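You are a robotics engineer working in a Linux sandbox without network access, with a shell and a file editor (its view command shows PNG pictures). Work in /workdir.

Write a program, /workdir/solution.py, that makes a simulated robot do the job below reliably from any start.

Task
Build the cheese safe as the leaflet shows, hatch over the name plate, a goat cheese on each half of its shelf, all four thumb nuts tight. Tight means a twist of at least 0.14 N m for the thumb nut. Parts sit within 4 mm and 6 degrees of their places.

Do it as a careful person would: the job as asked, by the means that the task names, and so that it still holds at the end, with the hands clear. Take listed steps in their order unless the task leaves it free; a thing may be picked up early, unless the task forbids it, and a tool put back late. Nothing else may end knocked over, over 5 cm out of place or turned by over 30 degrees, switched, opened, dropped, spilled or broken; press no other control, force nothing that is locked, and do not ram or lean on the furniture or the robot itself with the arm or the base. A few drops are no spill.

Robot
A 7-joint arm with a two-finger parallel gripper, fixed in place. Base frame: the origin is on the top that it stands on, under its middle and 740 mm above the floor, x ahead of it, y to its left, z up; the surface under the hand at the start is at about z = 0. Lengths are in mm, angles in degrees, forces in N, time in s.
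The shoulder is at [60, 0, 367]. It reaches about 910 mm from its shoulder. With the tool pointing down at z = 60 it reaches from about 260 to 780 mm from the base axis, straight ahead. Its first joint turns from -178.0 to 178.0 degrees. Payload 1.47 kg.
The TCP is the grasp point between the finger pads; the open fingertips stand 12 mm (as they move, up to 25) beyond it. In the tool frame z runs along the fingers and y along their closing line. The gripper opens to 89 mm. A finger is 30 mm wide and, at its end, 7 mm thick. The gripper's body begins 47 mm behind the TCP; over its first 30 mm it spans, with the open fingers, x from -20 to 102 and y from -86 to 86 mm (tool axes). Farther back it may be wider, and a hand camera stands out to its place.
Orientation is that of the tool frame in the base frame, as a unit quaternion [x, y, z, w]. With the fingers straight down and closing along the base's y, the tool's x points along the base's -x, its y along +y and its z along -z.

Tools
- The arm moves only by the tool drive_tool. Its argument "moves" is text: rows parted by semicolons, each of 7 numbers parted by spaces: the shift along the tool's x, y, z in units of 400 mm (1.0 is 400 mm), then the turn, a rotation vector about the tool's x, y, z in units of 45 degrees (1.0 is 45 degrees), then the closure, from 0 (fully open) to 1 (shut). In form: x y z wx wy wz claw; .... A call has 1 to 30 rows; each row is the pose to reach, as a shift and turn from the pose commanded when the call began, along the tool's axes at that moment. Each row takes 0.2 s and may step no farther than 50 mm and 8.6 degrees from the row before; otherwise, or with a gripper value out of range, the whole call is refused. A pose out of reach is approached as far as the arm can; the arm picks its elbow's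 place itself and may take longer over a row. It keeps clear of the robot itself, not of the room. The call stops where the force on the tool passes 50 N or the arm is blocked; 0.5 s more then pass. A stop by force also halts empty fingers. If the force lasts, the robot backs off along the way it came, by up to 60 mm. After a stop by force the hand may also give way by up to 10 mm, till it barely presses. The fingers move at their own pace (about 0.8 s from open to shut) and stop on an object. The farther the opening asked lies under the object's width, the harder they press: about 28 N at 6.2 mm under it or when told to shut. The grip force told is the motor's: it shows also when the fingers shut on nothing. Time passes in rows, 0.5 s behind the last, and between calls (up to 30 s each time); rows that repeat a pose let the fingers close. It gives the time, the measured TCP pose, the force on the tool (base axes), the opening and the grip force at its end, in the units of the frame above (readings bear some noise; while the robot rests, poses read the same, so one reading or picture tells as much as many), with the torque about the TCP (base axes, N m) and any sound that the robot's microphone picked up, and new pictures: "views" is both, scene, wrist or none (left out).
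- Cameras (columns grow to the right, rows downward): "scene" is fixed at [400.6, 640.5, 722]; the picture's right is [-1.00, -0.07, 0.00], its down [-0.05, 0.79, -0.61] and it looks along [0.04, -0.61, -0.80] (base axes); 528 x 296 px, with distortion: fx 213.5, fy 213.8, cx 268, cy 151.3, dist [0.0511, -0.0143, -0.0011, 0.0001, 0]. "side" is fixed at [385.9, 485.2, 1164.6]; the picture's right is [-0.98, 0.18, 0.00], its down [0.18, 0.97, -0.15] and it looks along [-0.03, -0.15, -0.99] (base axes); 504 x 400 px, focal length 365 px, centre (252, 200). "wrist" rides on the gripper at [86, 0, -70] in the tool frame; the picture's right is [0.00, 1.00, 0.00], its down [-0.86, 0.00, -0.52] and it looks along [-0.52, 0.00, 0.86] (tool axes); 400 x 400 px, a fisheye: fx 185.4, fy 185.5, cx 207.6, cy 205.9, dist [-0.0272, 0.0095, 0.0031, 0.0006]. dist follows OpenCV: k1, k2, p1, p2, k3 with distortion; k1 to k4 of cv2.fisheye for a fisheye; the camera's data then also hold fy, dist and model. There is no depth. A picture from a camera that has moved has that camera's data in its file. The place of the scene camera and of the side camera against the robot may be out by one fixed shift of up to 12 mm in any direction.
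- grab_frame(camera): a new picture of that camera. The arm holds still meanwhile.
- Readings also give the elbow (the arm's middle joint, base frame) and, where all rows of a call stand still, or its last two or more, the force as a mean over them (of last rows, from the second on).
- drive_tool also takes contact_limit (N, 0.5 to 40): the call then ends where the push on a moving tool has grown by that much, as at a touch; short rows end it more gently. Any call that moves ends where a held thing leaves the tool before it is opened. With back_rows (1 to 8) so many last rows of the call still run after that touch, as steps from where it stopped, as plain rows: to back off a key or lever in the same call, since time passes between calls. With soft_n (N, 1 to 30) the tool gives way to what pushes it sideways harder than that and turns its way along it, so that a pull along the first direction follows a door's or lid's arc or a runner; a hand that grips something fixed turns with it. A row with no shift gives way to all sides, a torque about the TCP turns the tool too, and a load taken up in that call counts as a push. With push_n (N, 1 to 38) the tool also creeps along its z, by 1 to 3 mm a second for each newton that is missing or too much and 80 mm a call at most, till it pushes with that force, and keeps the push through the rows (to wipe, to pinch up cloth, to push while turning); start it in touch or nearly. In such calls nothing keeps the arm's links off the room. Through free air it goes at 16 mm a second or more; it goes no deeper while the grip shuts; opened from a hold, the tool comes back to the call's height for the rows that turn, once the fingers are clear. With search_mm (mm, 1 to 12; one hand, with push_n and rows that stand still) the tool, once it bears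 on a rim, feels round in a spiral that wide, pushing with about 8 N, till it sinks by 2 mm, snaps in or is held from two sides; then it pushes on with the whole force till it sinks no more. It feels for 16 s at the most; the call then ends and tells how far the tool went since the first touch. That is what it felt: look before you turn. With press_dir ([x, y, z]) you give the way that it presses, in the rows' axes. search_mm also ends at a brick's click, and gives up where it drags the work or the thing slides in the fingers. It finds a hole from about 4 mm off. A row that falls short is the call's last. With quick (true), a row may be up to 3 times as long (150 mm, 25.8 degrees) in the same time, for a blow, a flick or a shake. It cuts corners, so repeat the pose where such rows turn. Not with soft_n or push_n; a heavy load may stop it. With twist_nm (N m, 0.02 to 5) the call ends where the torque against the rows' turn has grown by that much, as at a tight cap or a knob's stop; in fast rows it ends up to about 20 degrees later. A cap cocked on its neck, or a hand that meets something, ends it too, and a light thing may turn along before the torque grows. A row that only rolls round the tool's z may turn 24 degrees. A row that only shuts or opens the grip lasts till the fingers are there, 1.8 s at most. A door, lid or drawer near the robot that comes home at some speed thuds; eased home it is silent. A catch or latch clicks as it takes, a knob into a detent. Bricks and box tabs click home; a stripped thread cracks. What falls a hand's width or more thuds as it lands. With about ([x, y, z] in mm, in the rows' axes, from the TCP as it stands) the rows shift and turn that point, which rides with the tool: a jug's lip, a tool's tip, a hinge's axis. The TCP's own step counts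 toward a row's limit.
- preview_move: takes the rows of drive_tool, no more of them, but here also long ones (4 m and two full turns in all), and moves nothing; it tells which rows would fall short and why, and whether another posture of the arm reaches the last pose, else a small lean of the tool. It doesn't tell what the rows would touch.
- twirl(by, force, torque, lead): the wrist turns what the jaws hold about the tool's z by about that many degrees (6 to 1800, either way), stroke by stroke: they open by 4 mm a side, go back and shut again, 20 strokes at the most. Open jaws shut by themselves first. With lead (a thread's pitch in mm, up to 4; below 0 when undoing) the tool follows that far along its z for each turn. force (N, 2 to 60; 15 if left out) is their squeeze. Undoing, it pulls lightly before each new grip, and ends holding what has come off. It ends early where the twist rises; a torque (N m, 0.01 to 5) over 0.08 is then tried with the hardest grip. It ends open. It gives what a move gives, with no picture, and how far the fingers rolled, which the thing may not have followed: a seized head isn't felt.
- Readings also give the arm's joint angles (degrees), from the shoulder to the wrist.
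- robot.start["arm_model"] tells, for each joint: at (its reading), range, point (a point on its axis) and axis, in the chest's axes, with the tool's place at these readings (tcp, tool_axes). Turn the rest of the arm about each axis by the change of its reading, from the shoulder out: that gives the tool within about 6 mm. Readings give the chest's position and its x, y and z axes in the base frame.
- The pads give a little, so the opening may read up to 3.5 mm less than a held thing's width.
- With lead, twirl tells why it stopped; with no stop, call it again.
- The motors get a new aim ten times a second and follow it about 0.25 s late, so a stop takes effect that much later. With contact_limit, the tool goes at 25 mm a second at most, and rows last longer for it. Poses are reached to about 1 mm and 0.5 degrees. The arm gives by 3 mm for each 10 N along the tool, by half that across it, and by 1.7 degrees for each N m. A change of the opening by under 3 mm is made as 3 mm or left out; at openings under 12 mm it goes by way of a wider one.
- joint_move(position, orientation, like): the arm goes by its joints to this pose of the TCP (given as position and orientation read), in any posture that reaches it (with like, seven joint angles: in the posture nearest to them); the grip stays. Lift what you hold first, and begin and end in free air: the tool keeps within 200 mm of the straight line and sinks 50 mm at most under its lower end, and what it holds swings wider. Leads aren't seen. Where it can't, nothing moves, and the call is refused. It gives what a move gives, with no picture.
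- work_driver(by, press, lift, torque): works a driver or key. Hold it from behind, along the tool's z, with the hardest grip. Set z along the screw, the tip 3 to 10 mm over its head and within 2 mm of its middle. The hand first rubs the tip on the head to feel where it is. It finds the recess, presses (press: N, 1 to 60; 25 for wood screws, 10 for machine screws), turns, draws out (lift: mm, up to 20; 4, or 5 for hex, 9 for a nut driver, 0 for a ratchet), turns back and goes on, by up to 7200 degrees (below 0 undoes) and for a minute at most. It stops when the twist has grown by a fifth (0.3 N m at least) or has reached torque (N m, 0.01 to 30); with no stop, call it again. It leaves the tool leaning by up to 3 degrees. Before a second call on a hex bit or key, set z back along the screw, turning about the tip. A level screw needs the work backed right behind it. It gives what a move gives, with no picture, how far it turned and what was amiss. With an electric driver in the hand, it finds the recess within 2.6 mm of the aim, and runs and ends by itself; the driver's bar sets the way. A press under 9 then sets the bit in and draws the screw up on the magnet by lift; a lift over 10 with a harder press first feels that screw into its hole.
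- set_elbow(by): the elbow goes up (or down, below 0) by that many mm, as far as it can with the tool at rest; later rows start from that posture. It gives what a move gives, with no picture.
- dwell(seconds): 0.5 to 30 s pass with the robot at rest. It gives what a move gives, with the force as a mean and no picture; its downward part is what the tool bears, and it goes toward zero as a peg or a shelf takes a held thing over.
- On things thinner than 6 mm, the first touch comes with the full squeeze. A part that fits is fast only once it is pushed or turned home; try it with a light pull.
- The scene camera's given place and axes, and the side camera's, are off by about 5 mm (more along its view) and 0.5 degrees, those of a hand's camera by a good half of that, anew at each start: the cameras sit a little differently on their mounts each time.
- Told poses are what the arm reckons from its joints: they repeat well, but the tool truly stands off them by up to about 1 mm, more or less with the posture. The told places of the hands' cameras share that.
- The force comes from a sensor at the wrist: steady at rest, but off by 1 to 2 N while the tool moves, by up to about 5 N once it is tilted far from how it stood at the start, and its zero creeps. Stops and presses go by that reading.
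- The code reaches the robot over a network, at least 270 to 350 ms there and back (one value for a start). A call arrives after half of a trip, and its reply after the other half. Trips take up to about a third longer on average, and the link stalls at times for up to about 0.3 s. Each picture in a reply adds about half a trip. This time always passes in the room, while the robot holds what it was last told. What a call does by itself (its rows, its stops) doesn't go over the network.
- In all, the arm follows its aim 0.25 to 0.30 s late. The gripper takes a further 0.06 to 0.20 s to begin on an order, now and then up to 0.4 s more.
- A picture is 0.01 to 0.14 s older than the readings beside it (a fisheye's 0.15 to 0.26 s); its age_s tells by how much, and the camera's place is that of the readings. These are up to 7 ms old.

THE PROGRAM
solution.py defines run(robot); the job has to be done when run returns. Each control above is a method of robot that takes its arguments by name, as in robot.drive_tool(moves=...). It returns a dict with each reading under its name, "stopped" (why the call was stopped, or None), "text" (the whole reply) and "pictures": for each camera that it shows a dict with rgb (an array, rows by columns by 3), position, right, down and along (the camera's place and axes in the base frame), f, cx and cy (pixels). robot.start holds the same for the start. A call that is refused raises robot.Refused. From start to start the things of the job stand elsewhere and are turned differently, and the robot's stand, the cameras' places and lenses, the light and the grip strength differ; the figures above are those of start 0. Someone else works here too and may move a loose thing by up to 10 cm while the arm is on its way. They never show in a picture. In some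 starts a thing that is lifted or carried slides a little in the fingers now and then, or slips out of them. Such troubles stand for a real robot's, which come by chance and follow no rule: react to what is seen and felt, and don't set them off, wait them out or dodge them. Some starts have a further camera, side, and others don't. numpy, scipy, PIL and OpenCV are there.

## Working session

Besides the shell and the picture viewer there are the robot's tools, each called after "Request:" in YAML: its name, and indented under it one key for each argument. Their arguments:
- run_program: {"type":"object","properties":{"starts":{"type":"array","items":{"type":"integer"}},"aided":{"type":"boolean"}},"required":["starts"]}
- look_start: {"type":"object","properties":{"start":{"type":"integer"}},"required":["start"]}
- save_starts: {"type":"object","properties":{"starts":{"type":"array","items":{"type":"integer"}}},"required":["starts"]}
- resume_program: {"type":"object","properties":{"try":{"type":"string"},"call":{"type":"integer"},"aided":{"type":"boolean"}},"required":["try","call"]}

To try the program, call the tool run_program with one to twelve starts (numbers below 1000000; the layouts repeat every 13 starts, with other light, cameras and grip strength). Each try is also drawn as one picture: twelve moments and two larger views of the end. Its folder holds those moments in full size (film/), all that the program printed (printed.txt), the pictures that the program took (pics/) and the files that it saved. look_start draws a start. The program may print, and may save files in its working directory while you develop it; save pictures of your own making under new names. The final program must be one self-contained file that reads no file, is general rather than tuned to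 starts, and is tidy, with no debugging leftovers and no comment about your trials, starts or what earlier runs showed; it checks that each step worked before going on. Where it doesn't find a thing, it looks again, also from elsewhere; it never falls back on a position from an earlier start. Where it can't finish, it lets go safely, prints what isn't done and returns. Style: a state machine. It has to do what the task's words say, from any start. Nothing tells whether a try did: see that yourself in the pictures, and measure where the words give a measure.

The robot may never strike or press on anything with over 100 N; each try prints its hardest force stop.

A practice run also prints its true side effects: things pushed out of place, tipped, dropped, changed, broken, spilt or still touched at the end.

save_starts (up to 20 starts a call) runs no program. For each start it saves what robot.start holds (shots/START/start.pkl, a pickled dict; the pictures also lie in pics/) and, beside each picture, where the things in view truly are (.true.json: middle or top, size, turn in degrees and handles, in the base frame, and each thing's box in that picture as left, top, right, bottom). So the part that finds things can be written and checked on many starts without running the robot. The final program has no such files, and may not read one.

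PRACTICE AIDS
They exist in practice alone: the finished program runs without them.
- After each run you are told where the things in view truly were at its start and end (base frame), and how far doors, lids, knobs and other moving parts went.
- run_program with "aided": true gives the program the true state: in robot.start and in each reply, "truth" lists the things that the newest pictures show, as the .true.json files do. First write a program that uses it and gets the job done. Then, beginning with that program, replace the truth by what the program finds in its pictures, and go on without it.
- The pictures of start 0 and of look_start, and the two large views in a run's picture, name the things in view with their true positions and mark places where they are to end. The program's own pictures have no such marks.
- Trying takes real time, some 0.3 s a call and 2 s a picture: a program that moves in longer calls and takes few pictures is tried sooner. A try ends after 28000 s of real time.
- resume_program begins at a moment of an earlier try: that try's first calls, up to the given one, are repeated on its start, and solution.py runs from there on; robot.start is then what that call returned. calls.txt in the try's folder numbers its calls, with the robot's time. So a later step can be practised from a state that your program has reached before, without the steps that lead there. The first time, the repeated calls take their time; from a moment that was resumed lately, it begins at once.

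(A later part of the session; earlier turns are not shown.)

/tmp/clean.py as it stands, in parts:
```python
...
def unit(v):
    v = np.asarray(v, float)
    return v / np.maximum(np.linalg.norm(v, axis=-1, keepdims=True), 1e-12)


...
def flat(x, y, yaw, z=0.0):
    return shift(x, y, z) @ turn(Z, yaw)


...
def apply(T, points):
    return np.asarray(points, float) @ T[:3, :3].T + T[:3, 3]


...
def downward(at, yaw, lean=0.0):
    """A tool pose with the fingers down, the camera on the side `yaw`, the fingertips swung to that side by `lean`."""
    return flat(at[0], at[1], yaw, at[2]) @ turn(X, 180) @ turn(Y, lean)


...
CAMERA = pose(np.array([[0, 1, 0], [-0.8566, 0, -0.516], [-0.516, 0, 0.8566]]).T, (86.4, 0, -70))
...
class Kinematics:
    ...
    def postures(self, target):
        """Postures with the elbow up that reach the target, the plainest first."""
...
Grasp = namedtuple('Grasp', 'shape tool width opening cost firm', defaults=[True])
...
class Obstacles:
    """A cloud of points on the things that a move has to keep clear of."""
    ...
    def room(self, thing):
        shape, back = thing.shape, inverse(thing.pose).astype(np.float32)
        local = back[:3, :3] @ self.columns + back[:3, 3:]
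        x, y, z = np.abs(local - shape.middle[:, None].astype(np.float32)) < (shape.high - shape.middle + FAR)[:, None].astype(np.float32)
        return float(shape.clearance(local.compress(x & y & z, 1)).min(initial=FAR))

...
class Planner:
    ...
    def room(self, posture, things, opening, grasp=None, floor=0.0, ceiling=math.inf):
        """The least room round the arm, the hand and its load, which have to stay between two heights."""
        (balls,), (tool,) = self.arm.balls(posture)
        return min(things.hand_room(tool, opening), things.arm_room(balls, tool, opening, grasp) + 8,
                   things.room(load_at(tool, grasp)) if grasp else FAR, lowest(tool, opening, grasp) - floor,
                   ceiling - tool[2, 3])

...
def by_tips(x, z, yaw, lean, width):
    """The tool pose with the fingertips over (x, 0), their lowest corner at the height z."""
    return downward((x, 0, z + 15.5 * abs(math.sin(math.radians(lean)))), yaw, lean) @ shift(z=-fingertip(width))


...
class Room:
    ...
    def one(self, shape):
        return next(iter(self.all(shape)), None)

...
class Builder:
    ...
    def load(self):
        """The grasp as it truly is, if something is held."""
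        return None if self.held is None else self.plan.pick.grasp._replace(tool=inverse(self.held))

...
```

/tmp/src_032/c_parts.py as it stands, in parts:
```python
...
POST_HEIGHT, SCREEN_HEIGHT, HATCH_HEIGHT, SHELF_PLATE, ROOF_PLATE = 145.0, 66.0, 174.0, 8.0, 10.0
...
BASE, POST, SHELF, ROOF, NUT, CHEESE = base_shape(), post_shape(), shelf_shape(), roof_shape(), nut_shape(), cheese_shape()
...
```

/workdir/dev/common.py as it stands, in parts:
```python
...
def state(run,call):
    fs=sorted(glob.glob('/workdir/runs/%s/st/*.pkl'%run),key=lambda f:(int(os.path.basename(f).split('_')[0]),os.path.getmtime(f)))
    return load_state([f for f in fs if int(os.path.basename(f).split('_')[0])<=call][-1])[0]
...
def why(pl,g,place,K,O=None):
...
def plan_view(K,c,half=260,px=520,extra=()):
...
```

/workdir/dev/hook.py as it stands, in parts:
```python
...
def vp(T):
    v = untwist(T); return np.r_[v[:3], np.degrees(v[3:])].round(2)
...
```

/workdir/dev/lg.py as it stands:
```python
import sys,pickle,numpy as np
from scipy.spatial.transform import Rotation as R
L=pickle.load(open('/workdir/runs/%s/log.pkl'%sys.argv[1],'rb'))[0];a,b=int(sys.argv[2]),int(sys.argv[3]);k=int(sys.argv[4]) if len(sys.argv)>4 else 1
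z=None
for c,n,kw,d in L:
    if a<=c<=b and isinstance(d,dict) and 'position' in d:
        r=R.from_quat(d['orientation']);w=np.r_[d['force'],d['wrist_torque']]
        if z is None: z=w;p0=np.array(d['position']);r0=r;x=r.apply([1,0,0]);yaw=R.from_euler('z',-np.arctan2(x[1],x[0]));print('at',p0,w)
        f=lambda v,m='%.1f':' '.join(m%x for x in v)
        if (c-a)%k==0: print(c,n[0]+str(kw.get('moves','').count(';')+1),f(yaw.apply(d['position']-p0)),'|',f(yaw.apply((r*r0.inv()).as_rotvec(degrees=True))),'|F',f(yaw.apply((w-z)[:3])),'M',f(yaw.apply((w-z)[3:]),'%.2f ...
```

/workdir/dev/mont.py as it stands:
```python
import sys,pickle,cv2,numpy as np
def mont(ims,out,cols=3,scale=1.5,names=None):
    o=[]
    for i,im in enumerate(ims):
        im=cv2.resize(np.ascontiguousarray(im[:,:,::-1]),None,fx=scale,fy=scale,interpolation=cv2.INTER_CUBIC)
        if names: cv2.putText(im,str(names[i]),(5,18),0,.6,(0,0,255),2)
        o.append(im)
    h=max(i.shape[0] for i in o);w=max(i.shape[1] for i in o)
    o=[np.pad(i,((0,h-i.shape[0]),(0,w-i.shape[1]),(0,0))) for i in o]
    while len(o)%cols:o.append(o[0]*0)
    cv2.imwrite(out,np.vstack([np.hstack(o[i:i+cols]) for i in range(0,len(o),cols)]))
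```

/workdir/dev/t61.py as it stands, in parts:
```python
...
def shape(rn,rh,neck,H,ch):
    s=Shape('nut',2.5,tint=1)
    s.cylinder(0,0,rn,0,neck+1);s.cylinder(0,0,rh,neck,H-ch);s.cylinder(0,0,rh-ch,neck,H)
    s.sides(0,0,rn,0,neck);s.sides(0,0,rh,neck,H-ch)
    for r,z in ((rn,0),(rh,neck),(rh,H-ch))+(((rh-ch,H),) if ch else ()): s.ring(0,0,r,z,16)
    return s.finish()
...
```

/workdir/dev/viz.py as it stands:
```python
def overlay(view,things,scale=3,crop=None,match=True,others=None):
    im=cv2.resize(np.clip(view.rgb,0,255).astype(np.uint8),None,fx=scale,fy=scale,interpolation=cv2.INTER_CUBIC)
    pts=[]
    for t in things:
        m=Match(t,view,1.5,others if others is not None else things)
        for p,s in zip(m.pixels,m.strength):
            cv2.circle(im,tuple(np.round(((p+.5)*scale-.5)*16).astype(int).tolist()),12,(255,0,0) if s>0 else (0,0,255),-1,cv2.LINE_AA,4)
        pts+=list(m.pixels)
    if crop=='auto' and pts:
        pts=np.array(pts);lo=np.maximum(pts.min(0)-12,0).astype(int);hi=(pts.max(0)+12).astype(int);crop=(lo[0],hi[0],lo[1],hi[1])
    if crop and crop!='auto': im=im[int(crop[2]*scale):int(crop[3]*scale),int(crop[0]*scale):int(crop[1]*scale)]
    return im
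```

```bash
cd /workdir; sed -n 245,300p runs/032_start114/trace.txt | cut -c1-150; python dev/lg.py 032_start114 922 1030 2| cut -c1-120 | head -60
```

```text
INSERT call 887 t 1401 cpu 139
  [903] seat True height 0.2 (-0.02 -0.08 0 0.07 0 0) (-0.1 -0.5 1)
RELEASE call 904 t 1420 cpu 139
CHECK call 906 t 1423 cpu 139
  [907] placed cheese 0.84 (-0.44 -0.52 -0.29 -0.06 -0.02 -0)
CHOOSE call 907 t 1423 cpu 140
LOCATE call 907 t 1423 cpu 140
  [913] refind rack 0.93 (145.9 336.3 14) (0.6 0.1)
  [913] plan short screen upper left screen cost 0.8 (0 0 71 180 0 0) (426 -26 100)
GRASP call 913 t 1434 cpu 141
  [918] last look 0.88 (0.1 0.1)
  [921] grip 8 24.8 (0 -0.1 0 0.02 0 0)
CARRY call 923 t 1459 cpu 141
  [926] carrier 0.82 (-0.19 -0.14 -0.1 0.04 -0.09 0.12)
  [928] carrier 0.82 (0.38 0.29 -0.42 0 -0.08 -0.02)
GAUGE call 929 t 1469 cpu 142
  [958] gauge (4.33 0 -12.8 0 -4.17 -0)
  [958] drop 0
CARRY call 958 t 1504 cpu 142
  [961] carrier 0.78 (-0.31 -0.24 -0.05 -0.01 0.04 0)
  [963] carrier 0.81 (0.16 0.47 -0.08 0.12 -0.09 0.08)
GAUGE call 964 t 1510 cpu 143
gauge: the panel does not touch where it should
RECOVER call 1030 t 1585 cpu 143
CARRY call 1033 t 1591 cpu 143
  [1035] carrier 0.78 (0.02 -0 -0.25 -0.03 0.07 -0.04)
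  [1037] carrier 0.8 (0.12 -0.19 0.26 0.02 -0.09 -0.01)
GAUGE call 1038 t 1597 cpu 143
gauge: the panel does not touch where it should
RECOVER call 1104 t 1671 cpu 144
CARRY call 1107 t 1678 cpu 144
  [1109] carrier 0.78 (-0.11 0.1 -0.35 0.03 0.07 -0.05)
  [1111] carrier 0.8 (0.03 0.17 0.36 -0.02 -0.03 0.07)
GAUGE call 1112 t 1683 cpu 144
gauge: the panel does not touch where it should
RECOVER call 1178 t 1758 cpu 145
PARK call 1181 t 1764 cpu 145
CARRY call 1181 t 1764 cpu 145
INSERT call 1186 t 1779 cpu 145
  [1230] rest True -14.4 (1.7 -0.7 8.3)
  [1230] seat True height -14.4 (-1.23 -0.59 -0.05 -0.34 1.38 0) (1.7 -0.7 8.3)
RELEASE call 1231 t 1827 cpu 145
CHOOSE call 1233 t 1831 cpu 145
LOCATE call 1233 t 1831 cpu 146
  [1237] refind rack 0.91 (145.7 336.1 14.1) (0.3 0.1)
  [1237] plan short screen upper left screen cost 0.5 (0 0 71 0 180 0) (426 -26 99)
GRASP call 1237 t 1837 cpu 146
  [1241] last look 0.9 (0.2 0.2)
  [1244] grip 8 24.9 (0 -0.1 0.2 0.02 -0.01 0)
CARRY call 1246 t 1858 cpu 146
  [1249] carrier 0.8 (0.22 -0.07 -0.12 -0.02 0.11 0.04)
  [1251] carrier 0.82 (-0.24 -0.28 -0.1 -0.03 -0.11 -0.1)
GAUGE call 1252 t 1867 cpu 147
  [1299] gauge (0.93 -0 -1.3 0 -0.93 -0)
INSERT call 1299 t 1923 cpu 147
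  [1341] rest True 0.4 (2.4 0.1 8.1)
at [185.2 336.3  76.5] [ 0.1   0.6   0.7  -0.08  0.06  0.01]
922 d1 0.0 0.0 0.0 | 0.0 0.0 0.0 |F 0.0 0.0 0.0 M 0.00 0.00 0.00 8.0 
924 j1 142.1 179.2 207.4 | 0.0 -0.1 43.4 |F -0.1 0.0 -0.7 M 0.01 -0.03 0.01 8.0 
930 d1 364.7 238.4 192.7 | -0.5 -0.0 87.6 |F -0.4 0.0 -0.3 M 0.03 -0.08 0.01 8.0 
932 d4 374.0 215.8 190.7 | 6.4 -7.1 87.4 |F -0.1 0.1 -0.9 M 0.01 -0.04 -0.01 8.0 
934 d1 374.1 216.2 189.5 | 6.4 -7.1 87.4 |F 0.0 0.2 -0.6 M -0.02 -0.02 0.00 8.0 
936 d1 374.2 216.1 186.4 | 6.4 -7.1 87.4 |F -0.3 0.3 -0.7 M -0.04 -0.06 -0.01 8.0 
938 d1 374.2 216.1 184.2 | 6.4 -7.1 87.4 |F -0.2 0.1 -0.5 M -0.01 -0.04 -0.01 8.0 
940 d1 374.2 215.9 181.3 | 6.4 -7.1 87.4 |F -0.1 0.1 -0.6 M -0.00 -0.04 -0.01 8.0 
942 d1 374.2 215.7 179.0 | 6.4 -7.1 87.4 |F -0.0 -0.3 -0.6 M 0.06 -0.01 -0.01 8.0 
944 d1 374.1 215.6 175.8 | 6.4 -7.1 87.4 |F 0.0 0.3 -0.1 M -0.04 -0.01 0.00 8.0 
946 d3 374.2 215.9 194.4 | 6.4 -7.1 87.4 |F -0.1 -0.1 -0.6 M 0.02 -0.03 -0.01 8.0 
948 d1 376.5 258.7 190.1 | -6.7 7.2 87.4 |F -0.1 0.3 -0.7 M -0.02 -0.03 0.03 8.0 
950 d1 376.4 259.0 187.7 | -6.7 7.2 87.4 |F -0.3 0.5 -0.4 M -0.05 -0.07 0.04 8.0 
952 d1 376.5 259.0 185.6 | -6.7 7.2 87.4 |F -0.2 0.2 -0.5 M -0.00 -0.04 0.03 8.0 
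954 d1 376.5 258.9 182.7 | -6.7 7.2 87.4 |F -0.3 0.3 -0.6 M -0.02 -0.06 0.03 8.0 
956 d1 376.3 259.0 181.5 | -6.7 7.2 87.4 |F -0.1 -0.1 0.1 M 0.06 -0.04 0.03 8.0 
958 d6 364.8 238.1 191.9 | -0.6 -0.0 87.4 |F 0.0 0.2 -0.4 M -0.02 -0.01 0.01 8.0 
960 j1 364.1 236.0 226.3 | 2.7 -3.2 87.5 |F -0.2 0.0 -0.7 M 0.02 -0.05 0.00 8.0 
962 d3 365.4 236.4 205.1 | 2.7 -3.2 87.0 |F 0.0 0.0 -0.2 M 0.01 -0.01 0.01 8.0 
964 d1 365.4 236.3 205.1 | 2.7 -3.2 87.5 |F -0.1 0.1 -0.2 M -0.01 -0.03 0.00 8.0 
966 d2 375.4 235.7 204.7 | 2.8 -3.2 87.4 |F -0.3 0.5 -0.5 M -0.05 -0.06 0.00 8.0 
968 d1 374.3 212.0 202.1 | 9.8 -10.4 87.1 |F -0.2 -0.1 -0.7 M 0.02 -0.05 -0.02 8.0 
970 d1 374.0 212.2 200.0 | 9.8 -10.4 87.1 |F -0.3 -0.1 -0.9 M 0.03 -0.06 -0.02 8.0 
972 d1 374.3 211.9 197.7 | 9.7 -10.3 87.1 |F -0.2 0.0 -0.7 M 0.03 -0.04 -0.02 8.0 
974 d1 374.2 211.8 195.3 | 9.7 -10.3 87.1 |F -0.5 0.0 -0.2 M -0.00 -0.09 -0.03 8.0 
976 d1 374.1 211.7 192.9 | 9.7 -10.3 87.1 |F -0.2 0.4 -0.9 M -0.05 -0.04 -0.02 8.0 
978 d1 374.2 211.9 190.8 | 9.8 -10.4 87.1 |F -0.2 -0.2 -0.3 M 0.03 -0.03 -0.02 8.0 
980 d1 374.2 212.1 187.6 | 9.7 -10.3 87.1 |F -0.5 -0.2 -0.7 M 0.05 -0.08 -0.03 8.0 
982 d1 374.2 212.0 185.4 | 9.8 -10.4 87.1 |F -0.3 -0.3 -0.8 M 0.06 -0.05 -0.02 8.0 
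984 d1 374.0 211.9 183.1 | 9.8 -10.4 87.1 |F -0.2 0.2 -0.6 M -0.01 -0.04 -0.02 8.0 
986 d1 374.0 211.8 181.0 | 9.8 -10.4 87.1 |F -0.1 0.0 -0.7 M 0.02 -0.02 -0.01 8.0 
988 d1 374.2 211.6 178.2 | 9.7 -10.3 87.1 |F -0.1 0.2 -0.9 M -0.02 -0.03 -0.02 8.0 
990 d1 374.0 211.6 175.8 | 9.8 -10.4 87.1 |F 0.1 -0.0 -0.7 M 0.01 0.01 -0.01 8.0 
992 d1 374.1 211.6 172.6 | 9.7 -10.3 87.1 |F -0.2 0.0 -0.8 M 0.02 -0.03 -0.02 8.0 
994 d1 374.3 211.5 170.5 | 9.7 -10.3 87.1 |F -0.1 0.3 -0.7 M -0.04 -0.01 -0.02 8.0 
996 d1 373.9 211.4 168.3 | 9.8 -10.4 87.1 |F 0.2 0.2 -0.1 M -0.02 0.02 -0.01 8.0 
998 d7 374.1 210.9 208.0 | 9.8 -10.4 87.1 |F -0.2 0.2 -0.7 M -0.01 -0.03 -0.02 8.0 
1000 d1 376.1 258.5 204.1 | -3.9 4.0 87.5 |F -0.0 -0.1 -0.5 M 0.03 -0.01 0.02 8.0 
1002 d1 376.1 259.6 201.7 | -3.9 4.0 87.5 |F -0.0 -0.2 -0.5 M 0.05 -0.02 0.02 8.0 
1004 d1 376.0 259.6 199.5 | -3.9 4.0 87.5 |F 0.2 -0.0 -0.2 M 0.03 0.02 0.01 8.0 
1006 d1 376.1 258.7 196.3 | -3.9 4.0 87.5 |F -0.1 0.2 -0.6 M -0.00 -0.02 0.02 8.0 
1008 d1 376.2 258.7 194.0 | -3.9 4.0 87.5 |F 0.0 0.0 -0.7 M 0.03 -0.01 0.01 8.0 
1010 d1 376.2 259.1 190.7 | -3.9 4.0 87.5 |F -0.2 0.2 -0.4 M -0.01 -0.05 0.02 8.0 
1012 d1 376.0 258.8 188.6 | -3.9 4.0 87.5 |F -0.2 0.3 -0.4 M -0.00 -0.05 0.02 8.0 
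1014 d1 375.9 258.7 186.6 | -3.9 4.0 87.5 |F 0.0 0.2 -0.4 M 0.00 0.00 0.01 8.0 
1016 d1 375.9 259.0 183.1 | -3.9 4.0 87.5 |F -0.3 -0.2 -0.3 M 0.07 -0.05 0.02 8.0 
1018 d1 375.8 259.0 180.9 | -3.9 4.0 87.5 |F -0.0 -0.1 -0.7 M 0.04 -0.01 0.02 8.0 
1020 d1 375.9 259.0 177.7 | -3.9 4.0 87.5 |F 0.0 0.0 -0.7 M 0.01 -0.01 0.01 8.0 
1022 d1 375.9 258.8 175.4 | -3.9 4.0 87.5 |F 0.0 0.2 -0.7 M -0.00 -0.01 0.01 8.0 
1024 d1 375.8 258.6 173.2 | -3.9 4.0 87.5 |F 0.1 -0.1 -0.1 M 0.04 -0.00 0.01 8.0 
1026 d1 375.8 259.0 170.0 | -3.9 4.0 87.5 |F -0.2 0.2 -0.5 M 0.01 -0.04 0.01 8.0 
1028 d1 376.0 258.9 167.9 | -3.9 4.0 87.5 |F -0.3 0.2 -0.6 M -0.00 -0.06 0.02 8.0 
1030 d1 375.7 258.6 165.7 | -3.9 4.0 87.5 |F -0.1 0.3 -0.6 M -0.01 -0.03 0.01 8.0 
```

```bash
cd /workdir; python dev/lg.py 032_start114 929 1000 1| cut -c1-120 | awk '{print $1,$2,$5,$11,$12,$13,$15,$16}' | column -c 200; sed -n '1,/^class Feeler/p' src/h_robot.py
```

```text
# ---------------------------------------------------------------- driving the robot

FULLY_OPEN = 88.9
GIVE = np.r_[0.15, 0.15, 0.3, np.radians([1.7] * 3)]  # how the tool gives, along its axes, for a N or a N m


class Arm:
    """The robot's controls in terms of poses. `tool` is the commanded pose, reckoned as the camera's told place is."""

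    def __init__(self, robot):
        self.robot, self.kinematics = robot, Kinematics(robot.start)
        self.mount, self.bias = np.eye(4), np.eye(4)
        self._read(robot.start)
        self.tool, self.asked = self.reading, self.opening

    def _read(self, reply):
        self.reading = pose(Rotation.from_quat(reply['orientation']).as_matrix(), reply['position'])
        self.posture = np.array(reply['joint angles'], float)
        self.wrench = np.r_[reply['force'], reply['wrist_torque']]
        self.opening, self.squeeze, self.stopped = reply['opening'], reply['finger_force'], reply.get('stopped')
        self.mean_force, self.rolled, self.clock = reply.get('mean force', reply['force']), reply.get('fingers rolled', 0), reply['clock']

    @property
    def measured(self):
        return self.reading @ self.bias

    def _call(self, control, target=None, **arguments):
        """Runs a control that is to bring the tool to the target. Returns whether it did."""
        try:
            reply = control(**arguments)
        except self.robot.Refused as refusal:
            raise Trouble(f'a move was refused: {refusal}') from refusal
        self._read(reply)
        arrived = target is not None and not self.stopped and all(np.less(apart(self.measured, target), (8, 4)))
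        self.tool = target if arrived else self.measured
        return arrived

    def attempt(self, *targets, step=25.0, **options):
        """Moves the tool straight through the targets, in rows of `step` at most. Returns whether it got there."""
        rows, last = [], self.tool
        for target in targets:
            distance, turning = apart(last, target)
            n = max(1, math.ceil(distance / step - 0.01), math.ceil(turning / min(6, step)))
            rows += [blend(last, target, (i + 1) / n) for i in range(n)]
            last = target
        closure = np.clip(1 - self.asked / FULLY_OPEN, 0, 1)
        for batch in (rows[i:i + 30] for i in range(0, len(rows), 30)):
            twists = [untwist(inverse(self.tool) @ row) / np.repeat([400, math.pi / 4], 3) for row in batch]
            moves = '; '.join(' '.join(f'{value:.6f}' for value in (*row, closure)) for row in twists)
            if not self._call(self.robot.drive_tool, batch[-1], moves=moves, **options):
                return False
        return True

    def move(self, *targets, **options):
        if not self.attempt(*targets, **options):
            raise Trouble(self.stopped) if self.stopped else OutOfReach('the arm fell short')

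    def descend(self, *targets):
        """Moves down among the things, ready to stop at a touch."""
        self.move(*targets, step=12, contact_limit=10)

    def roll(self, degrees):
        self.move(*(self.tool @ turn(Z, degrees * share) for share in (0.25, 0.5, 0.75, 1)))

    def grip(self, opening):
        self.asked, tool = opening, self.tool
        if not self.attempt(tool):  # a squeeze that eases can be taken for a loss of the load
            self.move(tool)

    def feel(self):
        """Reads the force anew, as a mean at rest."""
        self.move(self.tool)
        self.wrench = np.r_[self.mean_force, self.wrench[3:]]

    def swing(self, postures):
        """Turns the joints through the postures, in legs so short that the tool's path is the planned one.
        Returns whether the arm has kept to them."""
        for a, b in zip(postures, postures[1:]):
            stops = np.linspace(a, b, 1 + math.ceil((np.abs(b - a) / (45, 30, 45, 35, 60, 45, 120)).max()))
            for before, after in itertools.pairwise(stops):
                tools = self.kinematics.chain(np.linspace(before, after, 7))[0]
                try:
                    arrived = self._call(self.robot.joint_move, tools[-1], position=tools[-1, :3, 3].tolist(), like=after.tolist(),
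                                         orientation=Rotation.from_matrix(tools[-1, :3, :3]).as_quat().tolist())
                except Trouble:
                    note('refused', before.round(), after.round())
                    arrived = self.attempt(*tools[1:])
                if self.stopped:
                    raise Trouble(self.stopped)
                if not arrived or np.abs(self.posture - after).max() > 25:
                    note('astray', arrived, self.posture, after.round())
                    return False
        return True

    def twirl(self, **arguments):
        self._call(self.robot.twirl, **arguments)
        self.asked = self.opening

    def look(self):
        view = View(self.robot.grab_frame(camera='wrist')['pictures']['wrist'], self.opening, self.mount)
        self.tool, self.bias = view.tool, inverse(self.reading) @ view.tool
        return view

    def deflection(self, wrench):
        """The twist by which the tool gives to a force and a torque, these in the room's axes."""
        return GIVE * (wrench.reshape(2, 3) @ self.tool[:3, :3]).ravel()


def lattice(pitches, reaches):
    """Offsets (x, y, yaw) on a grid with these pitches, nearest first, within an ellipsoid with these half axes."""
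    axes = [np.arange(-int(reach / pitch), int(reach / pitch) + 1) * pitch for pitch, reach in zip(pitches, reaches)]
    spots = np.array(list(itertools.product(*axes)))
    away = np.linalg.norm(spots / np.maximum(reaches, 1e-6), axis=1)
    return [flat(*spots[i]) for i in np.argsort(away, kind='stable')[1:] if away[i] <= 1.01]


class Feeler:bash: column: command not found
```

```bash
cd /workdir; python - <<'E'
import pickle,numpy as np,glob
L=pickle.load(open('runs/032_start114/log.pkl','rb'))[0]
for c,n,kw,d in L:
    if 931<=c<=958 and isinstance(d,dict) and 'position' in d: print(c,d['position'][2],d['force'][2],d.get('mean force',[0,0,None])[2],d['wrist_torque'],end=' | ')
print()
# noise by run: successive z-force differences in one-row free moves
for r in sorted(glob.glob('runs/03[12]_*')):
    L=pickle.load(open(r+'/log.pkl','rb'))[0]
    D=[d for c,n,kw,d in L if n=='drive_tool' and isinstance(d,dict) and 'position' in d]
    f=np.array([d['force'][2] for d in D]);df=np.diff(f)
    m=np.array([(d['force'][2],d['mean force'][2]) for d in D if d.get('mean force')])
    print(r[5:],'sd %.2f'%(np.median(np.abs(df))*1.48/1.414),'mean-vs-end %.2f'%np.std(m[:,0]-m[:,1]),len(m),end=' ; ')
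E
```

```text
931 269.0 0.1 None [-0.09, 0.08, 0.02] | 932 267.2 -0.2 None [-0.12, 0.05, 0.0] | 933 267.2 -0.2 -0.21 [-0.13, 0.06, 0.0] | 934 266.0 0.1 None [-0.1, 0.08, 0.01] | 935 265.1 0.0 None [-0.12, 0.05, 0.0] | 936 262.9 0.0 None [-0.14, 0.1, 0.0] | 937 261.6 0.1 None [-0.13, 0.05, 0.0] | 938 260.7 0.2 None [-0.12, 0.07, 0.0] | 939 259.5 0.0 None [-0.16, 0.08, -0.01] | 940 257.8 0.1 None [-0.12, 0.06, 0.0] | 941 256.5 0.2 None [-0.08, 0.03, 0.0] | 942 255.5 0.1 None [-0.09, 0.0, 0.0] | 943 254.3 0.2 None [-0.08, 0.06, 0.0] | 944 252.3 0.6 None [-0.09, 0.1, 0.01] | 945 252.3 0.6 0.59 [-0.08, 0.11, 0.01] | 946 270.9 0.1 None [-0.11, 0.04, 0.0] | 947 266.4 0.0 None [-0.11, 0.1, 0.04] | 948 266.6 0.0 -0.1 [-0.11, 0.08, 0.04] | 949 265.4 0.1 None [-0.13, 0.12, 0.04] | 950 264.2 0.3 None [-0.15, 0.11, 0.05] | 951 263.0 0.3 None [-0.1, 0.08, 0.04] | 952 262.1 0.2 None [-0.12, 0.06, 0.04] | 953 260.8 0.3 None [-0.16, 0.07, 0.05] | 954 259.2 0.1 None [-0.14, 0.08, 0.04] | 955 257.8 0.7 None [-0.11, 0.0, 0.04] | 956 258.0 0.8 0.72 [-0.12, 0.0, 0.04] | 957 271.1 0.4 None [-0.11, 0.03, 0.04] | 958 268.4 0.3 None [-0.09, 0.08, 0.02] | 
031_start100 sd 0.10 mean-vs-end 0.25 194 ; 031_start101 sd 0.21 mean-vs-end 0.24 212 ; 031_start102 sd 0.21 mean-vs-end 0.20 199 ; 031_start103 sd 0.10 mean-vs-end 0.23 203 ; 031_start104 sd 0.21 mean-vs-end 0.21 182 ; 031_start105 sd 0.21 mean-vs-end 0.20 274 ; 031_start106 sd 0.10 mean-vs-end 0.19 224 ; 031_start107 sd 0.21 mean-vs-end 0.21 221 ; 031_start108 sd 0.21 mean-vs-end 0.29 211 ; 031_start109 sd 0.10 mean-vs-end 0.20 215 ; 031_start110 sd 0.21 mean-vs-end 0.26 207 ; 031_start111 sd 0.37 mean-vs-end 0.19 9 ; 032_start112 sd 0.21 mean-vs-end 0.22 202 ; 032_start113 sd 0.10 mean-vs-end 0.20 69 ; 032_start114 sd 0.21 mean-vs-end 0.21 237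 ; 032_start115 sd 0.21 mean-vs-end 0.26 209 ; 032_start116 sd 0.21 mean-vs-end 0.21 205 ; 032_start117 sd 0.21 mean-vs-end 0.21 193 ; 032_start118 sd 0.21 mean-vs-end 0.19 230 ; 032_start119 sd 0.21 mean-vs-end 0.18 230 ; 032_start120 sd 0.21 mean-vs-end 0.29 91 ; 032_start121 sd 0.21 mean-vs-end 0.22 204 ; 032_start122 sd 0.10 mean-vs-end 0.32 200 ; 032_start124 sd 0.21 mean-vs-end 0.21 205 ; 
```

```bash
cd /workdir; cat dev/ed.py; grep -n "def upright" -A4 src/*.py; grep -n "def lying" -A5 src/*.py; cat src/f_arm.py | sed -n 1,136p; tail -32 runs/032_start113/trace.txt | cut -c1-170
```

```text
import sys
def sub(f,a,b,n=1):
    p='/workdir/src/'+f+'.py';s=open(p).read()
    assert s.count(a)>=1,(f,a[:60])
    assert n!=1 or s.count(a)==1,(f,'ambiguous',a[:60])
    open(p,'w').write(s.replace(a,b))
def between(f,a,b,new):
    """replace from the start of a up to (not including) b"""
    p='/workdir/src/'+f+'.py';s=open(p).read()
    assert s.count(a)==1,(f,s.count(a),a[:60]);i=s.index(a);j=s.index(b,i+len(a)) if b else len(s)
    open(p,'w').write(s[:i]+new+s[j:])
src/e_find.py:93:def upright(thing):
src/e_find.py-94-    return abs(thing.pose[2, 2]) > 0.8
src/e_find.py-95-
src/e_find.py-96-
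src/e_find.py-97-def spot_shape(colour, inside, outside, z):
src/e_find.py:88:def lying(shape, height, tilt=90.0):
src/e_find.py-89-    """The pose of a thing on its side, its z axis along x, its middle at that height over the origin."""
src/e_find.py-90-    return shift(z=height) @ turn(Y, tilt) @ shift(*-shape.middle)
src/e_find.py-91-
src/e_find.py-92-
src/e_find.py-93-def upright(thing):
--
src/k_build.py:274:    def lying_places(self, thing):
src/k_build.py-275-        """Lists of goals where a post or a nut may be laid down. The fingers that took a standing nut come down before it does."""
src/k_build.py-276-        shape, drop = thing.shape, 10.5 * (thing.shape is NUT and upright(thing))
src/k_build.py-277-        rests = [lying(shape, shape.high[0]) @ turn(Z, roll) for roll in range(0, 360, 90 if shape is POST else 30)]
src/k_build.py-278-        return [[Goal(None, None, flat(*spot[:2], yaw), rest, 0, drop) for yaw in range(0, 360, 45) for rest in rests]
src/k_build.py-279-                for spot in (self.room.bare_spots(shape.radius, thing) if shape in (POST, NUT) else ())]
# ---------------------------------------------------------------- the arm's kinematics and bulk

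class Kinematics:
    """The arm's chain of joints. Postures are rows of seven angles."""

    def __init__(self, start):
        model, axes, origin = start['arm_model'], np.array(start['chest axes'], float), np.array(start['chest position'], float)
        self.zero = np.array(model['at'], float)
        self.low, self.high = np.array(model['range'], float).T
        self.low[3] = 21  # the elbow is straight at 23
        self.points, self.axes = np.array(model['point']) @ axes + origin, unit(np.array(model['axis']) @ axes)
        self.tool = pose(Rotation.from_matrix((np.array(model['tool_axes']) @ axes).T).as_matrix(), np.array(model['tcp']) @ axes + origin)
        self.cross = np.cross(np.eye(3), self.axes[:, None])
        self.shoulder = self.points[1]
        self.shunned = []  # postures that the arm has failed to take up

    def chain(self, postures):
        """For each posture the tool's pose, and a point and the axis of each joint."""
        angles = np.radians(np.atleast_2d(postures) - self.zero)[:, :, None, None]
        turns = np.eye(3) + np.sin(angles) * self.cross + (1 - np.cos(angles)) * (self.cross @ self.cross)
        n = len(angles)
        R, t, points, axes = np.tile(np.eye(3), (n, 1, 1)), np.zeros((n, 3)), [], []
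        for i in range(7):
            points.append(R @ self.points[i] + t)
            axes.append(R @ self.axes[i])
            R = R @ turns[:, i]
            t = points[-1] - R @ self.points[i]
        tools = np.tile(np.eye(4), (n, 1, 1))
        tools[:, :3, :3], tools[:, :3, 3] = R, t
        return tools @ self.tool, np.stack(points, 1), np.stack(axes, 1)

    @staticmethod
    def rates(tools, points, axes):
        """How the tool shifts (in units of 300 mm) and turns with each joint."""
        return np.concatenate([np.cross(axes, tools[:, None, :3, 3] - points) / 300, axes], 2)

    def agility(self, posture):
        """Zero in a posture from which the tool cannot move in some direction; about 0.2 in a handy one."""
        return np.linalg.svd(self.rates(*self.chain(posture))[0], compute_uv=False)[-1]

    def solve(self, targets, seeds, rounds=32, tidy=True):
        """Postures that reach the targets, from the seeds on, and whether they do so well inside the joints' ranges."""
        q = np.array(np.atleast_2d(seeds), float)
        targets, swivel = np.broadcast_to(targets, (len(q), 4, 4)), q[:, 2].copy()
        for left in range(rounds, -1, -1):
            tools, points, axes = self.chain(q)
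            error = np.c_[(targets - tools)[:, :3, 3] / 300,
                          Rotation.from_matrix(targets[:, :3, :3] @ tools[:, :3, :3].transpose(0, 2, 1)).as_rotvec()]
            if not left or (not tidy and np.abs(error).max() < 2e-4):
                break
            J = self.rates(tools, points, axes)
            back = J @ np.linalg.inv(J.transpose(0, 2, 1) @ J + 1e-4 * np.eye(6))
            step = (back @ error[..., None])[..., 0]
            if tidy and left > 6:
                wish = np.radians(np.clip(self.low + 20 - q, 0, None) - np.clip(q - self.high + 20, 0, None))
                wish[:, 2] += 0.15 * np.radians(swivel - q[:, 2])
                step += wish - (back @ (wish[:, None] @ J).transpose(0, 2, 1))[..., 0]
            q = np.clip(q + np.degrees(step * np.minimum(1, 0.4 / (np.abs(step).max(1, keepdims=True) + 1e-9))), self.low, self.high)
        return q, (np.abs(error).max(1) < 2e-3) & (np.minimum(q - self.low, self.high - q).min(1) > 6)

    def postures(self, target):
        """Postures with the elbow up that reach the target, the plainest first."""
        wrist = target[:3, 3] - 240 * target[:3, 2] - self.shoulder
        seeds = [[bearing(wrist) - swivel / 2, 10, swivel, 100, roll, 70, spin]
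                 for swivel in (0, -50, 50) for roll in (0, -80, 80) for spin in (-120, 0, 120)]
        if np.linalg.norm((target[:3, 3] - self.shoulder)[:2]) < 260:  # so near, the wrist may have to turn over
            seeds += [[bearing(wrist) - side * 25, -20, side * 20, 155, -side * 160, -45, spin] for side in (1, -1) for spin in (-120, 0, 120)]
        options, good = self.solve(target, seeds)
        kept = []
        for option in sorted(options[good & (np.abs(options[:, 2]) < 80) & ((options[:, 3] < 166) | (options[:, 5] > 0))], key=self.strain):
            if all(np.abs(option - other).max() > 25 for other in kept + self.shunned) and not self.behind_pole(option):
                kept.append(option)
        return kept

    def behind_pole(self, posture):
        """Whether the arm reaches out on the far side of the pole, where it cannot swing to."""
        (balls,), (tool,) = self.balls(posture)
        pole = np.subtract(POLE, SHOULDER[:2])
        points = np.vstack([balls, tool[:3, 3]])[:, :2] - SHOULDER[:2]
        beyond = points[np.linalg.norm(points, axis=1) > np.linalg.norm(pole)]
        return len(beyond) > 0 and bearing(beyond[0]) > bearing(pole)

    def strain(self, q):
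        """How awkward a posture is: twisted, near a joint's end or with the wrist straight."""
        room = np.minimum(q - self.low, self.high - q)
        return abs(q[2]) / 40 + abs(q[4]) / 120 + np.clip(1 - room / 25, 0, None).sum() + max(0, 1 - abs(q[5]) / 25)

    def balls(self, postures):
        """Centres of balls that cover the shoulder, upper arm, forearm and wrist (radii: ARM_RADII), and the tool's poses."""
        tools, points, axes = self.chain(postures)
        shoulder, upper, elbow, wrist, flange = (points[:, i] for i in (1, 2, 3, 5, 6))
        centres = [shoulder + axes[:, 1] * aside for aside in (-48, 0, 48)]
        centres += [shoulder + (upper - shoulder) * share for share in (0.25, 0.5, 0.8)] + [elbow]
        centres += [wrist - axes[:, 4] * back for back in (290, 240, 190)]
        centres += [wrist - axes[:, 4] * back + axes[:, 5] * aside for back, aside in FOREARM]
        centres += [flange - axes[:, 6] * back for back in (20, 60, 100)]
        return np.stack(centres, 1), tools


SHOULDER, POLE, REACH = (60, 0, 367), (-100, 170), 880.0
FOREARM = ((140, 0), (95, 25), (95, -25), (50, 35), (50, -35), (0, 40), (0, -40))
ARM_RADII = np.array([56, 58, 56, 64, 62, 62, 76, 55, 52, 52, 55, 48, 48, 48, 48, 50, 50, 48, 48, 52], float)


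@functools.cache
def hand_shape(opening):
    s, half, tip = Shape('hand', 9), opening / 2, fingertip(opening)
    s.box(-26, 27, -52, 52, -75, -47)
    s.box(-35, 35, -52, 52, -160, -75)
    s.box(-55, -30, -18, 18, -120, -85)
    s.box(35, 82, -8, 8, -125, -90)
    s.box(70, 113, -16, 16, -105, -60)
    for side in (1, -1):
        for inner, outer, back, front in ((half, half + 7.5, tip - 10, tip), (half, half + 14.5, tip - 44, tip - 8),
                                          (half / 2, half + 21, -60, tip - 40), (20, 53 + 0.4 * opening, -80, -31 - 0.25 * opening)):
            s.box(-15.5, 15.5, side * inner, side * outer, back, front)
    s.finish()
    s.corners = np.array([corner for box in s.boxes for corner in itertools.product(*box.T)])
    return s


def stand_shape():
    """The robot's plate, foot and the pole behind it."""
    s = Shape('stand', 9)
    s.box(-135, 140, -130, 210, 70, 100)
    s.cylinder(60, 0, 66, 100, 125)
    s.cylinder(60, 0, 58, 100, 300)
    s.cylinder(*POLE, 46, 100, 115)
    s.cylinder(*POLE, 27, 100, 420)
    s.cylinder(*POLE, 34, 420, 1000)
    return s.finish()


STAND = Thing(stand_shape(), np.eye(4))


CHOOSE call 761 t 1181 cpu 129
no part of this step can be taken
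SURVEY call 761 t 1181 cpu 136
  [823] fixture shelf (1.16 0.58 0.54 0.54 0.59 0.64) (487.89 -758.17)
INSPECT call 823 t 1265 cpu 140
CHOOSE call 823 t 1265 cpu 140
no part of this step can be taken
SURVEY call 823 t 1265 cpu 147
  [884] fixture shelf (1.11 0.47 0.56 0.49 0.44 0.47) (488.51 -759.78)
INSPECT call 884 t 1349 cpu 150
CHOOSE call 884 t 1349 cpu 150
no part of this step can be taken
SURVEY call 884 t 1349 cpu 157
  [945] shun (74.1 24.3 45 93.2 -32.7 75.1 112.2) (16 -102 46 89 93 123 50) False
  [945] fixture shelf (1.13 0.59 0.56 0.56 0.48 0.49) (487.67 -758.78)
INSPECT call 945 t 1433 cpu 176
CHOOSE call 945 t 1433 cpu 176
no part of this step can be taken
SURVEY call 945 t 1433 cpu 183
  [1000] fixture shelf (1.14 0.55 0.56 0.47 0.5 0.55) (488.12 -758.97)
INSPECT call 1000 t 1524 cpu 187
CHOOSE call 1000 t 1524 cpu 187
no part of this step can be taken
SURVEY call 1000 t 1524 cpu 194
  [1057] shun (84 24.5 45.3 93.2 -33.3 75.3 112.6) (12 -102 47 89 92 123 50) False
  [1057] fixture shelf (1.13 0.57 0.54 0.57 0.49 0.61) (487.72 -759.01)
INSPECT call 1057 t 1603 cpu 211
CHOOSE call 1057 t 1603 cpu 211
no part of this step can be taken
SURVEY call 1057 t 1603 cpu 218
RETIRE call 1057 t 1603 cpu 218
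not done: shelf, left cheese, right cheese, upper back screen, upper left screen, upper right screen, roof, front left nut, front right nut, back right nut, back left nut
```

```bash
cd /workdir; grep -n "shelf" runs/032_start113/trace.txt | cut -c1-170 | head -14; cat > dev/t101.py <<'E'
exec(open('/workdir/dev/common.py').read())
run='032_start113'
b=state(run,823); sh=b.room.one(SHELF); print(vp(sh.pose), sh.shape.low, sh.shape.high)
K=[t for t in b.room.things if t is not sh]; O=Obstacles(K)
from collections import Counter
for yaw in (0,180):
    print(yaw,[(lean,why(b.planner,Grasp(SHELF, flat(0, 0, yaw) @ by_tips(-np.clip(lean,-44,44) / 12, SHELF_PLATE + 2.5, 0, lean, 80), 80, 89, 0),sh.pose,K,O)) for lean in list(range(-72,-30,4))+list(range(32,73,4))])
cv2.imwrite('/workdir/v/a.png',plan_view(b.room.things,(350,-350),600,800)[:,:,::-1])
E
python dev/t101.py; grep -n "def shelf_shape" -A22 src/c_parts.py
```

```text
4:  [65] fixture shelf (1.17 0.57 0.54 0.6 0.55 0.52) (501.11 -708.48)
182:  [747] refind shelf 0.81 (495.2 -708.6 17.3) (3 0.3)
183:  [747] plan shelf None cost 6.3 (11.53 -0 31.35 -0 -144 -0) (20 -380 0)
186:grasp: the shelf is not where it was
190:  [760] refind shelf 0.85 (481.8 -758.8 17.4) (52 0.4)
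191:locate: the shelf cannot be taken as it lies
196:  [823] fixture shelf (1.16 0.58 0.54 0.54 0.59 0.64) (487.89 -758.17)
201:  [884] fixture shelf (1.11 0.47 0.56 0.49 0.44 0.47) (488.51 -759.78)
207:  [945] fixture shelf (1.13 0.59 0.56 0.56 0.48 0.49) (487.67 -758.78)
212:  [1000] fixture shelf (1.14 0.55 0.56 0.47 0.5 0.55) (488.12 -758.97)
218:  [1057] fixture shelf (1.13 0.57 0.54 0.57 0.49 0.61) (487.72 -759.01)
224:not done: shelf, left cheese, right cheese, upper back screen, upper left screen, upper right screen, roof, front left nut, front right nut, back right nut, back left
60:def shelf_shape():
61-    s, x, y, back, front = Shape('shelf', 6), 74.4, 46.4, 66.0, -57.0
62-    s.box(-94, 94, -y, y, 0, SHELF_PLATE)
63-    s.box(-x, x, front, back, 0, SHELF_PLATE)
64-    s.prism([(-x, front), (x, front), (x, -y), (94, -y), (94, y), (x, y), (x, back), (-x, back), (-x, y), (-94, y),
65-             (-94, -y), (-x, -y)], 0, SHELF_PLATE)
66-    s.box(-5.6, 5.6, -40, 40, 0, 33)
67-    s.prism(rectangle(-5.6, 5.6, -40, 40), SHELF_PLATE, 33)
68-    return s.finish()
69-
70-
71-def roof_shape():
72-    s, x, y, ear, notch = Shape('roof', 6), 109.3, 81.2, 80.4, -57.0
73-    s.box(-x, x, notch, y, 0, ROOF_PLATE)
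74-    for side in (1, -1):
75-        s.box(side * ear, side * x, -y, y, 0, ROOF_PLATE)
76-    for a, b in CORNERS:
77-        s.ring(a * ROD_X, b * ROD_Y, 3.6, ROOF_PLATE, 10)
78-    s.prism([(-x, -y), (-ear, -y), (-ear, notch), (ear, notch), (ear, -y), (x, -y), (x, y), (-x, y)], 0, ROOF_PLATE)
79-    s.box(-38.5, 38.5, -6.6, 6.6, 31.5, 43)
80-    s.prism(rectangle(-38.5, 38.5, -6.6, 6.6), 31.5, 43)
81-    s.paint('green', border(100, 50, ROOF_PLATE))
82-    return s.finish()Traceback (most recent call last):
  File "/workdir/dev/t101.py", line 3, in <module>
    b=state(run,823); sh=b.room.one(SHELF); print(vp(sh.pose), sh.shape.low, sh.shape.high)
                                                     ^^^^^^^
AttributeError: 'NoneType' object has no attribute 'pose'
```

View /workdir/runs/032_start113/film.png

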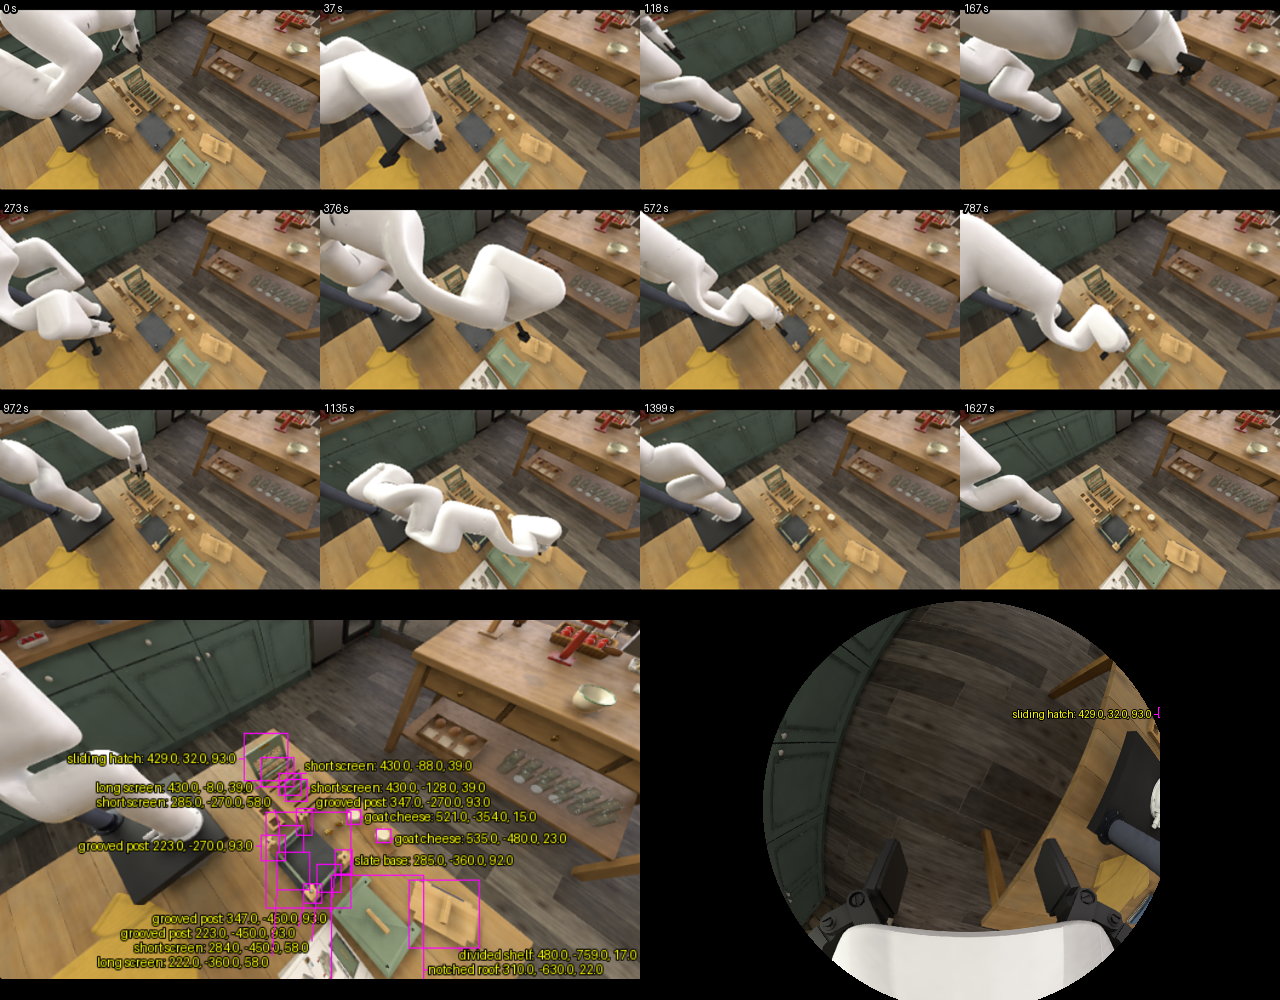

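```bash
cd /workdir; sed -i 's/b=state(run,823)/b=state(run,760)/' dev/t101.py; python dev/t101.py
```

```text
[ 486.11 -757.44    0.93   -0.03    0.18  107.8 ] [-94. -57.   0.] [94. 66. 33.]
0 [(-72, 'table'), (-68, 'table'), (-64, 'table'), (-60, 'table'), (-56, 'table'), (-52, 'table'), (-48, 'table'), (-44, 'table'), (-40, 'ik'), (-36, 'ik'), (-32, 'ik'), (32, 'ik'), (36, 'ik'), (40, 'ik'), (44, 'ik'), (48, 'ik'), (52, 'ik'), (56, 'ik'), (60, 'ik'), (64, 'ik'), (68, 'ik'), (72, 'ik')]
180 [(-72, 'table'), (-68, 'table'), (-64, 'table'), (-60, 'table'), (-56, 'table'), (-52, 'table'), (-48, 'table'), (-44, 'table'), (-40, 'ik'), (-36, 'ik'), (-32, 'ik'), (32, 'ik'), (36, 'ik'), (40, 'ik'), (44, 'ik'), (48, 'ik'), (52, 'ik'), (56, 'ik'), (60, 'ik'), (64, 'ik'), (68, 'ik'), (72, 'ik')]
```

```bash
cd /workdir; cat > dev/t102.py <<'E'
exec(open('/workdir/dev/common.py').read())
b=state('032_start113',760); k=b.arm.kinematics
for z in (20,45):
  for lean in (0,20,30,36,44,52,60,70,80):
    best=0
    for r in range(700,960,4):
        T=flat(60,0,-61)@downward((r,0,z),0,lean); T2=flat(60,0,-61)@downward((r,0,z),180,lean)
        T=T if T[:3,2]@unit(np.array([math.cos(math.radians(-61)),math.sin(math.radians(-61)),0]))>=0 else T2
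        P=k.postures(T)
        if P: best=r;q=P[0];cam=apply(T,CAMERA[:3,3])[2]
    print(z,lean,best,q.round(),round(cam))
print(k.low,k.high)
E
python dev/t102.py; grep -n "def downward" -A5 src/*.py; grep -n "def fingertip" -A4 src/*.py
```

```text
20 0 716 [-61.  85.   0.  30.  -0.  65.   0.] 90
20 20 788 [-61.  89.  -0.  30.   0.  41.  -0.] 115
20 30 812 [-61.  89.   0.  34.  -0.  27.   0.] 124
20 36 824 [-61.  92.   0.  33.  -0.  19.   0.] 127
20 44 832 [-61.  93.   0.  35.  -0.   8.   0.] 130
20 52 836 [-61.  98.   0.  32.  -0.  -2.   0.] 131
20 60 832 [-61. 104.   0.  28.  -0. -12.   0.] 130
20 70 812 [-61. 106.  -0.  32.  -0. -28.   0.] 125
20 80 836 [-68.  99.  23.  27. 166.  25. 168.] 117
45 0 720 [-61.  84.   0.  28.  -0.  68.   0.] 115
45 20 792 [-61.  85.   0.  32.  -0.  43.   0.] 140
45 30 820 [-61.  89.   0.  31.  -0.  31.   0.] 149
45 36 832 [-61.  90.   0.  31.  -0.  23.   0.] 152
45 44 840 [-61.  91.   0.  36.  -0.   9.   0.] 155
45 52 844 [-61.  94.   0.  36.  -0.  -1.   0.] 156
45 60 844 [-61. 102.   0.  27.  -0.  -9.   0.] 155
45 70 828 [-61. 106.  -0.  28.  -0. -24.   0.] 150
45 80 844 [-71.  98.  33.  29. 162.  22. 162.] 142
[-175. -116. -175.   21. -175.  -95. -175.] [175. 118. 175. 181. 175. 178. 175.]
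src/a_head.py:105:def downward(at, yaw, lean=0.0):
src/a_head.py-106-    """A tool pose with the fingers down, the camera on the side `yaw`, the fingertips swung to that side by `lean`."""
src/a_head.py-107-    return flat(at[0], at[1], yaw, at[2]) @ turn(X, 180) @ turn(Y, lean)
src/a_head.py-108-
src/a_head.py-109-
src/d_vision.py:131:def fingertip(opening):
src/d_vision.py-132-    """How far the fingertips stand beyond the TCP at this opening."""
src/d_vision.py-133-    return np.interp(opening, (0, 15, 30, 48, 70, 89), (25, 24.8, 23.8, 21.6, 17.3, 12))
src/d_vision.py-134-
src/d_vision.py-135-
```

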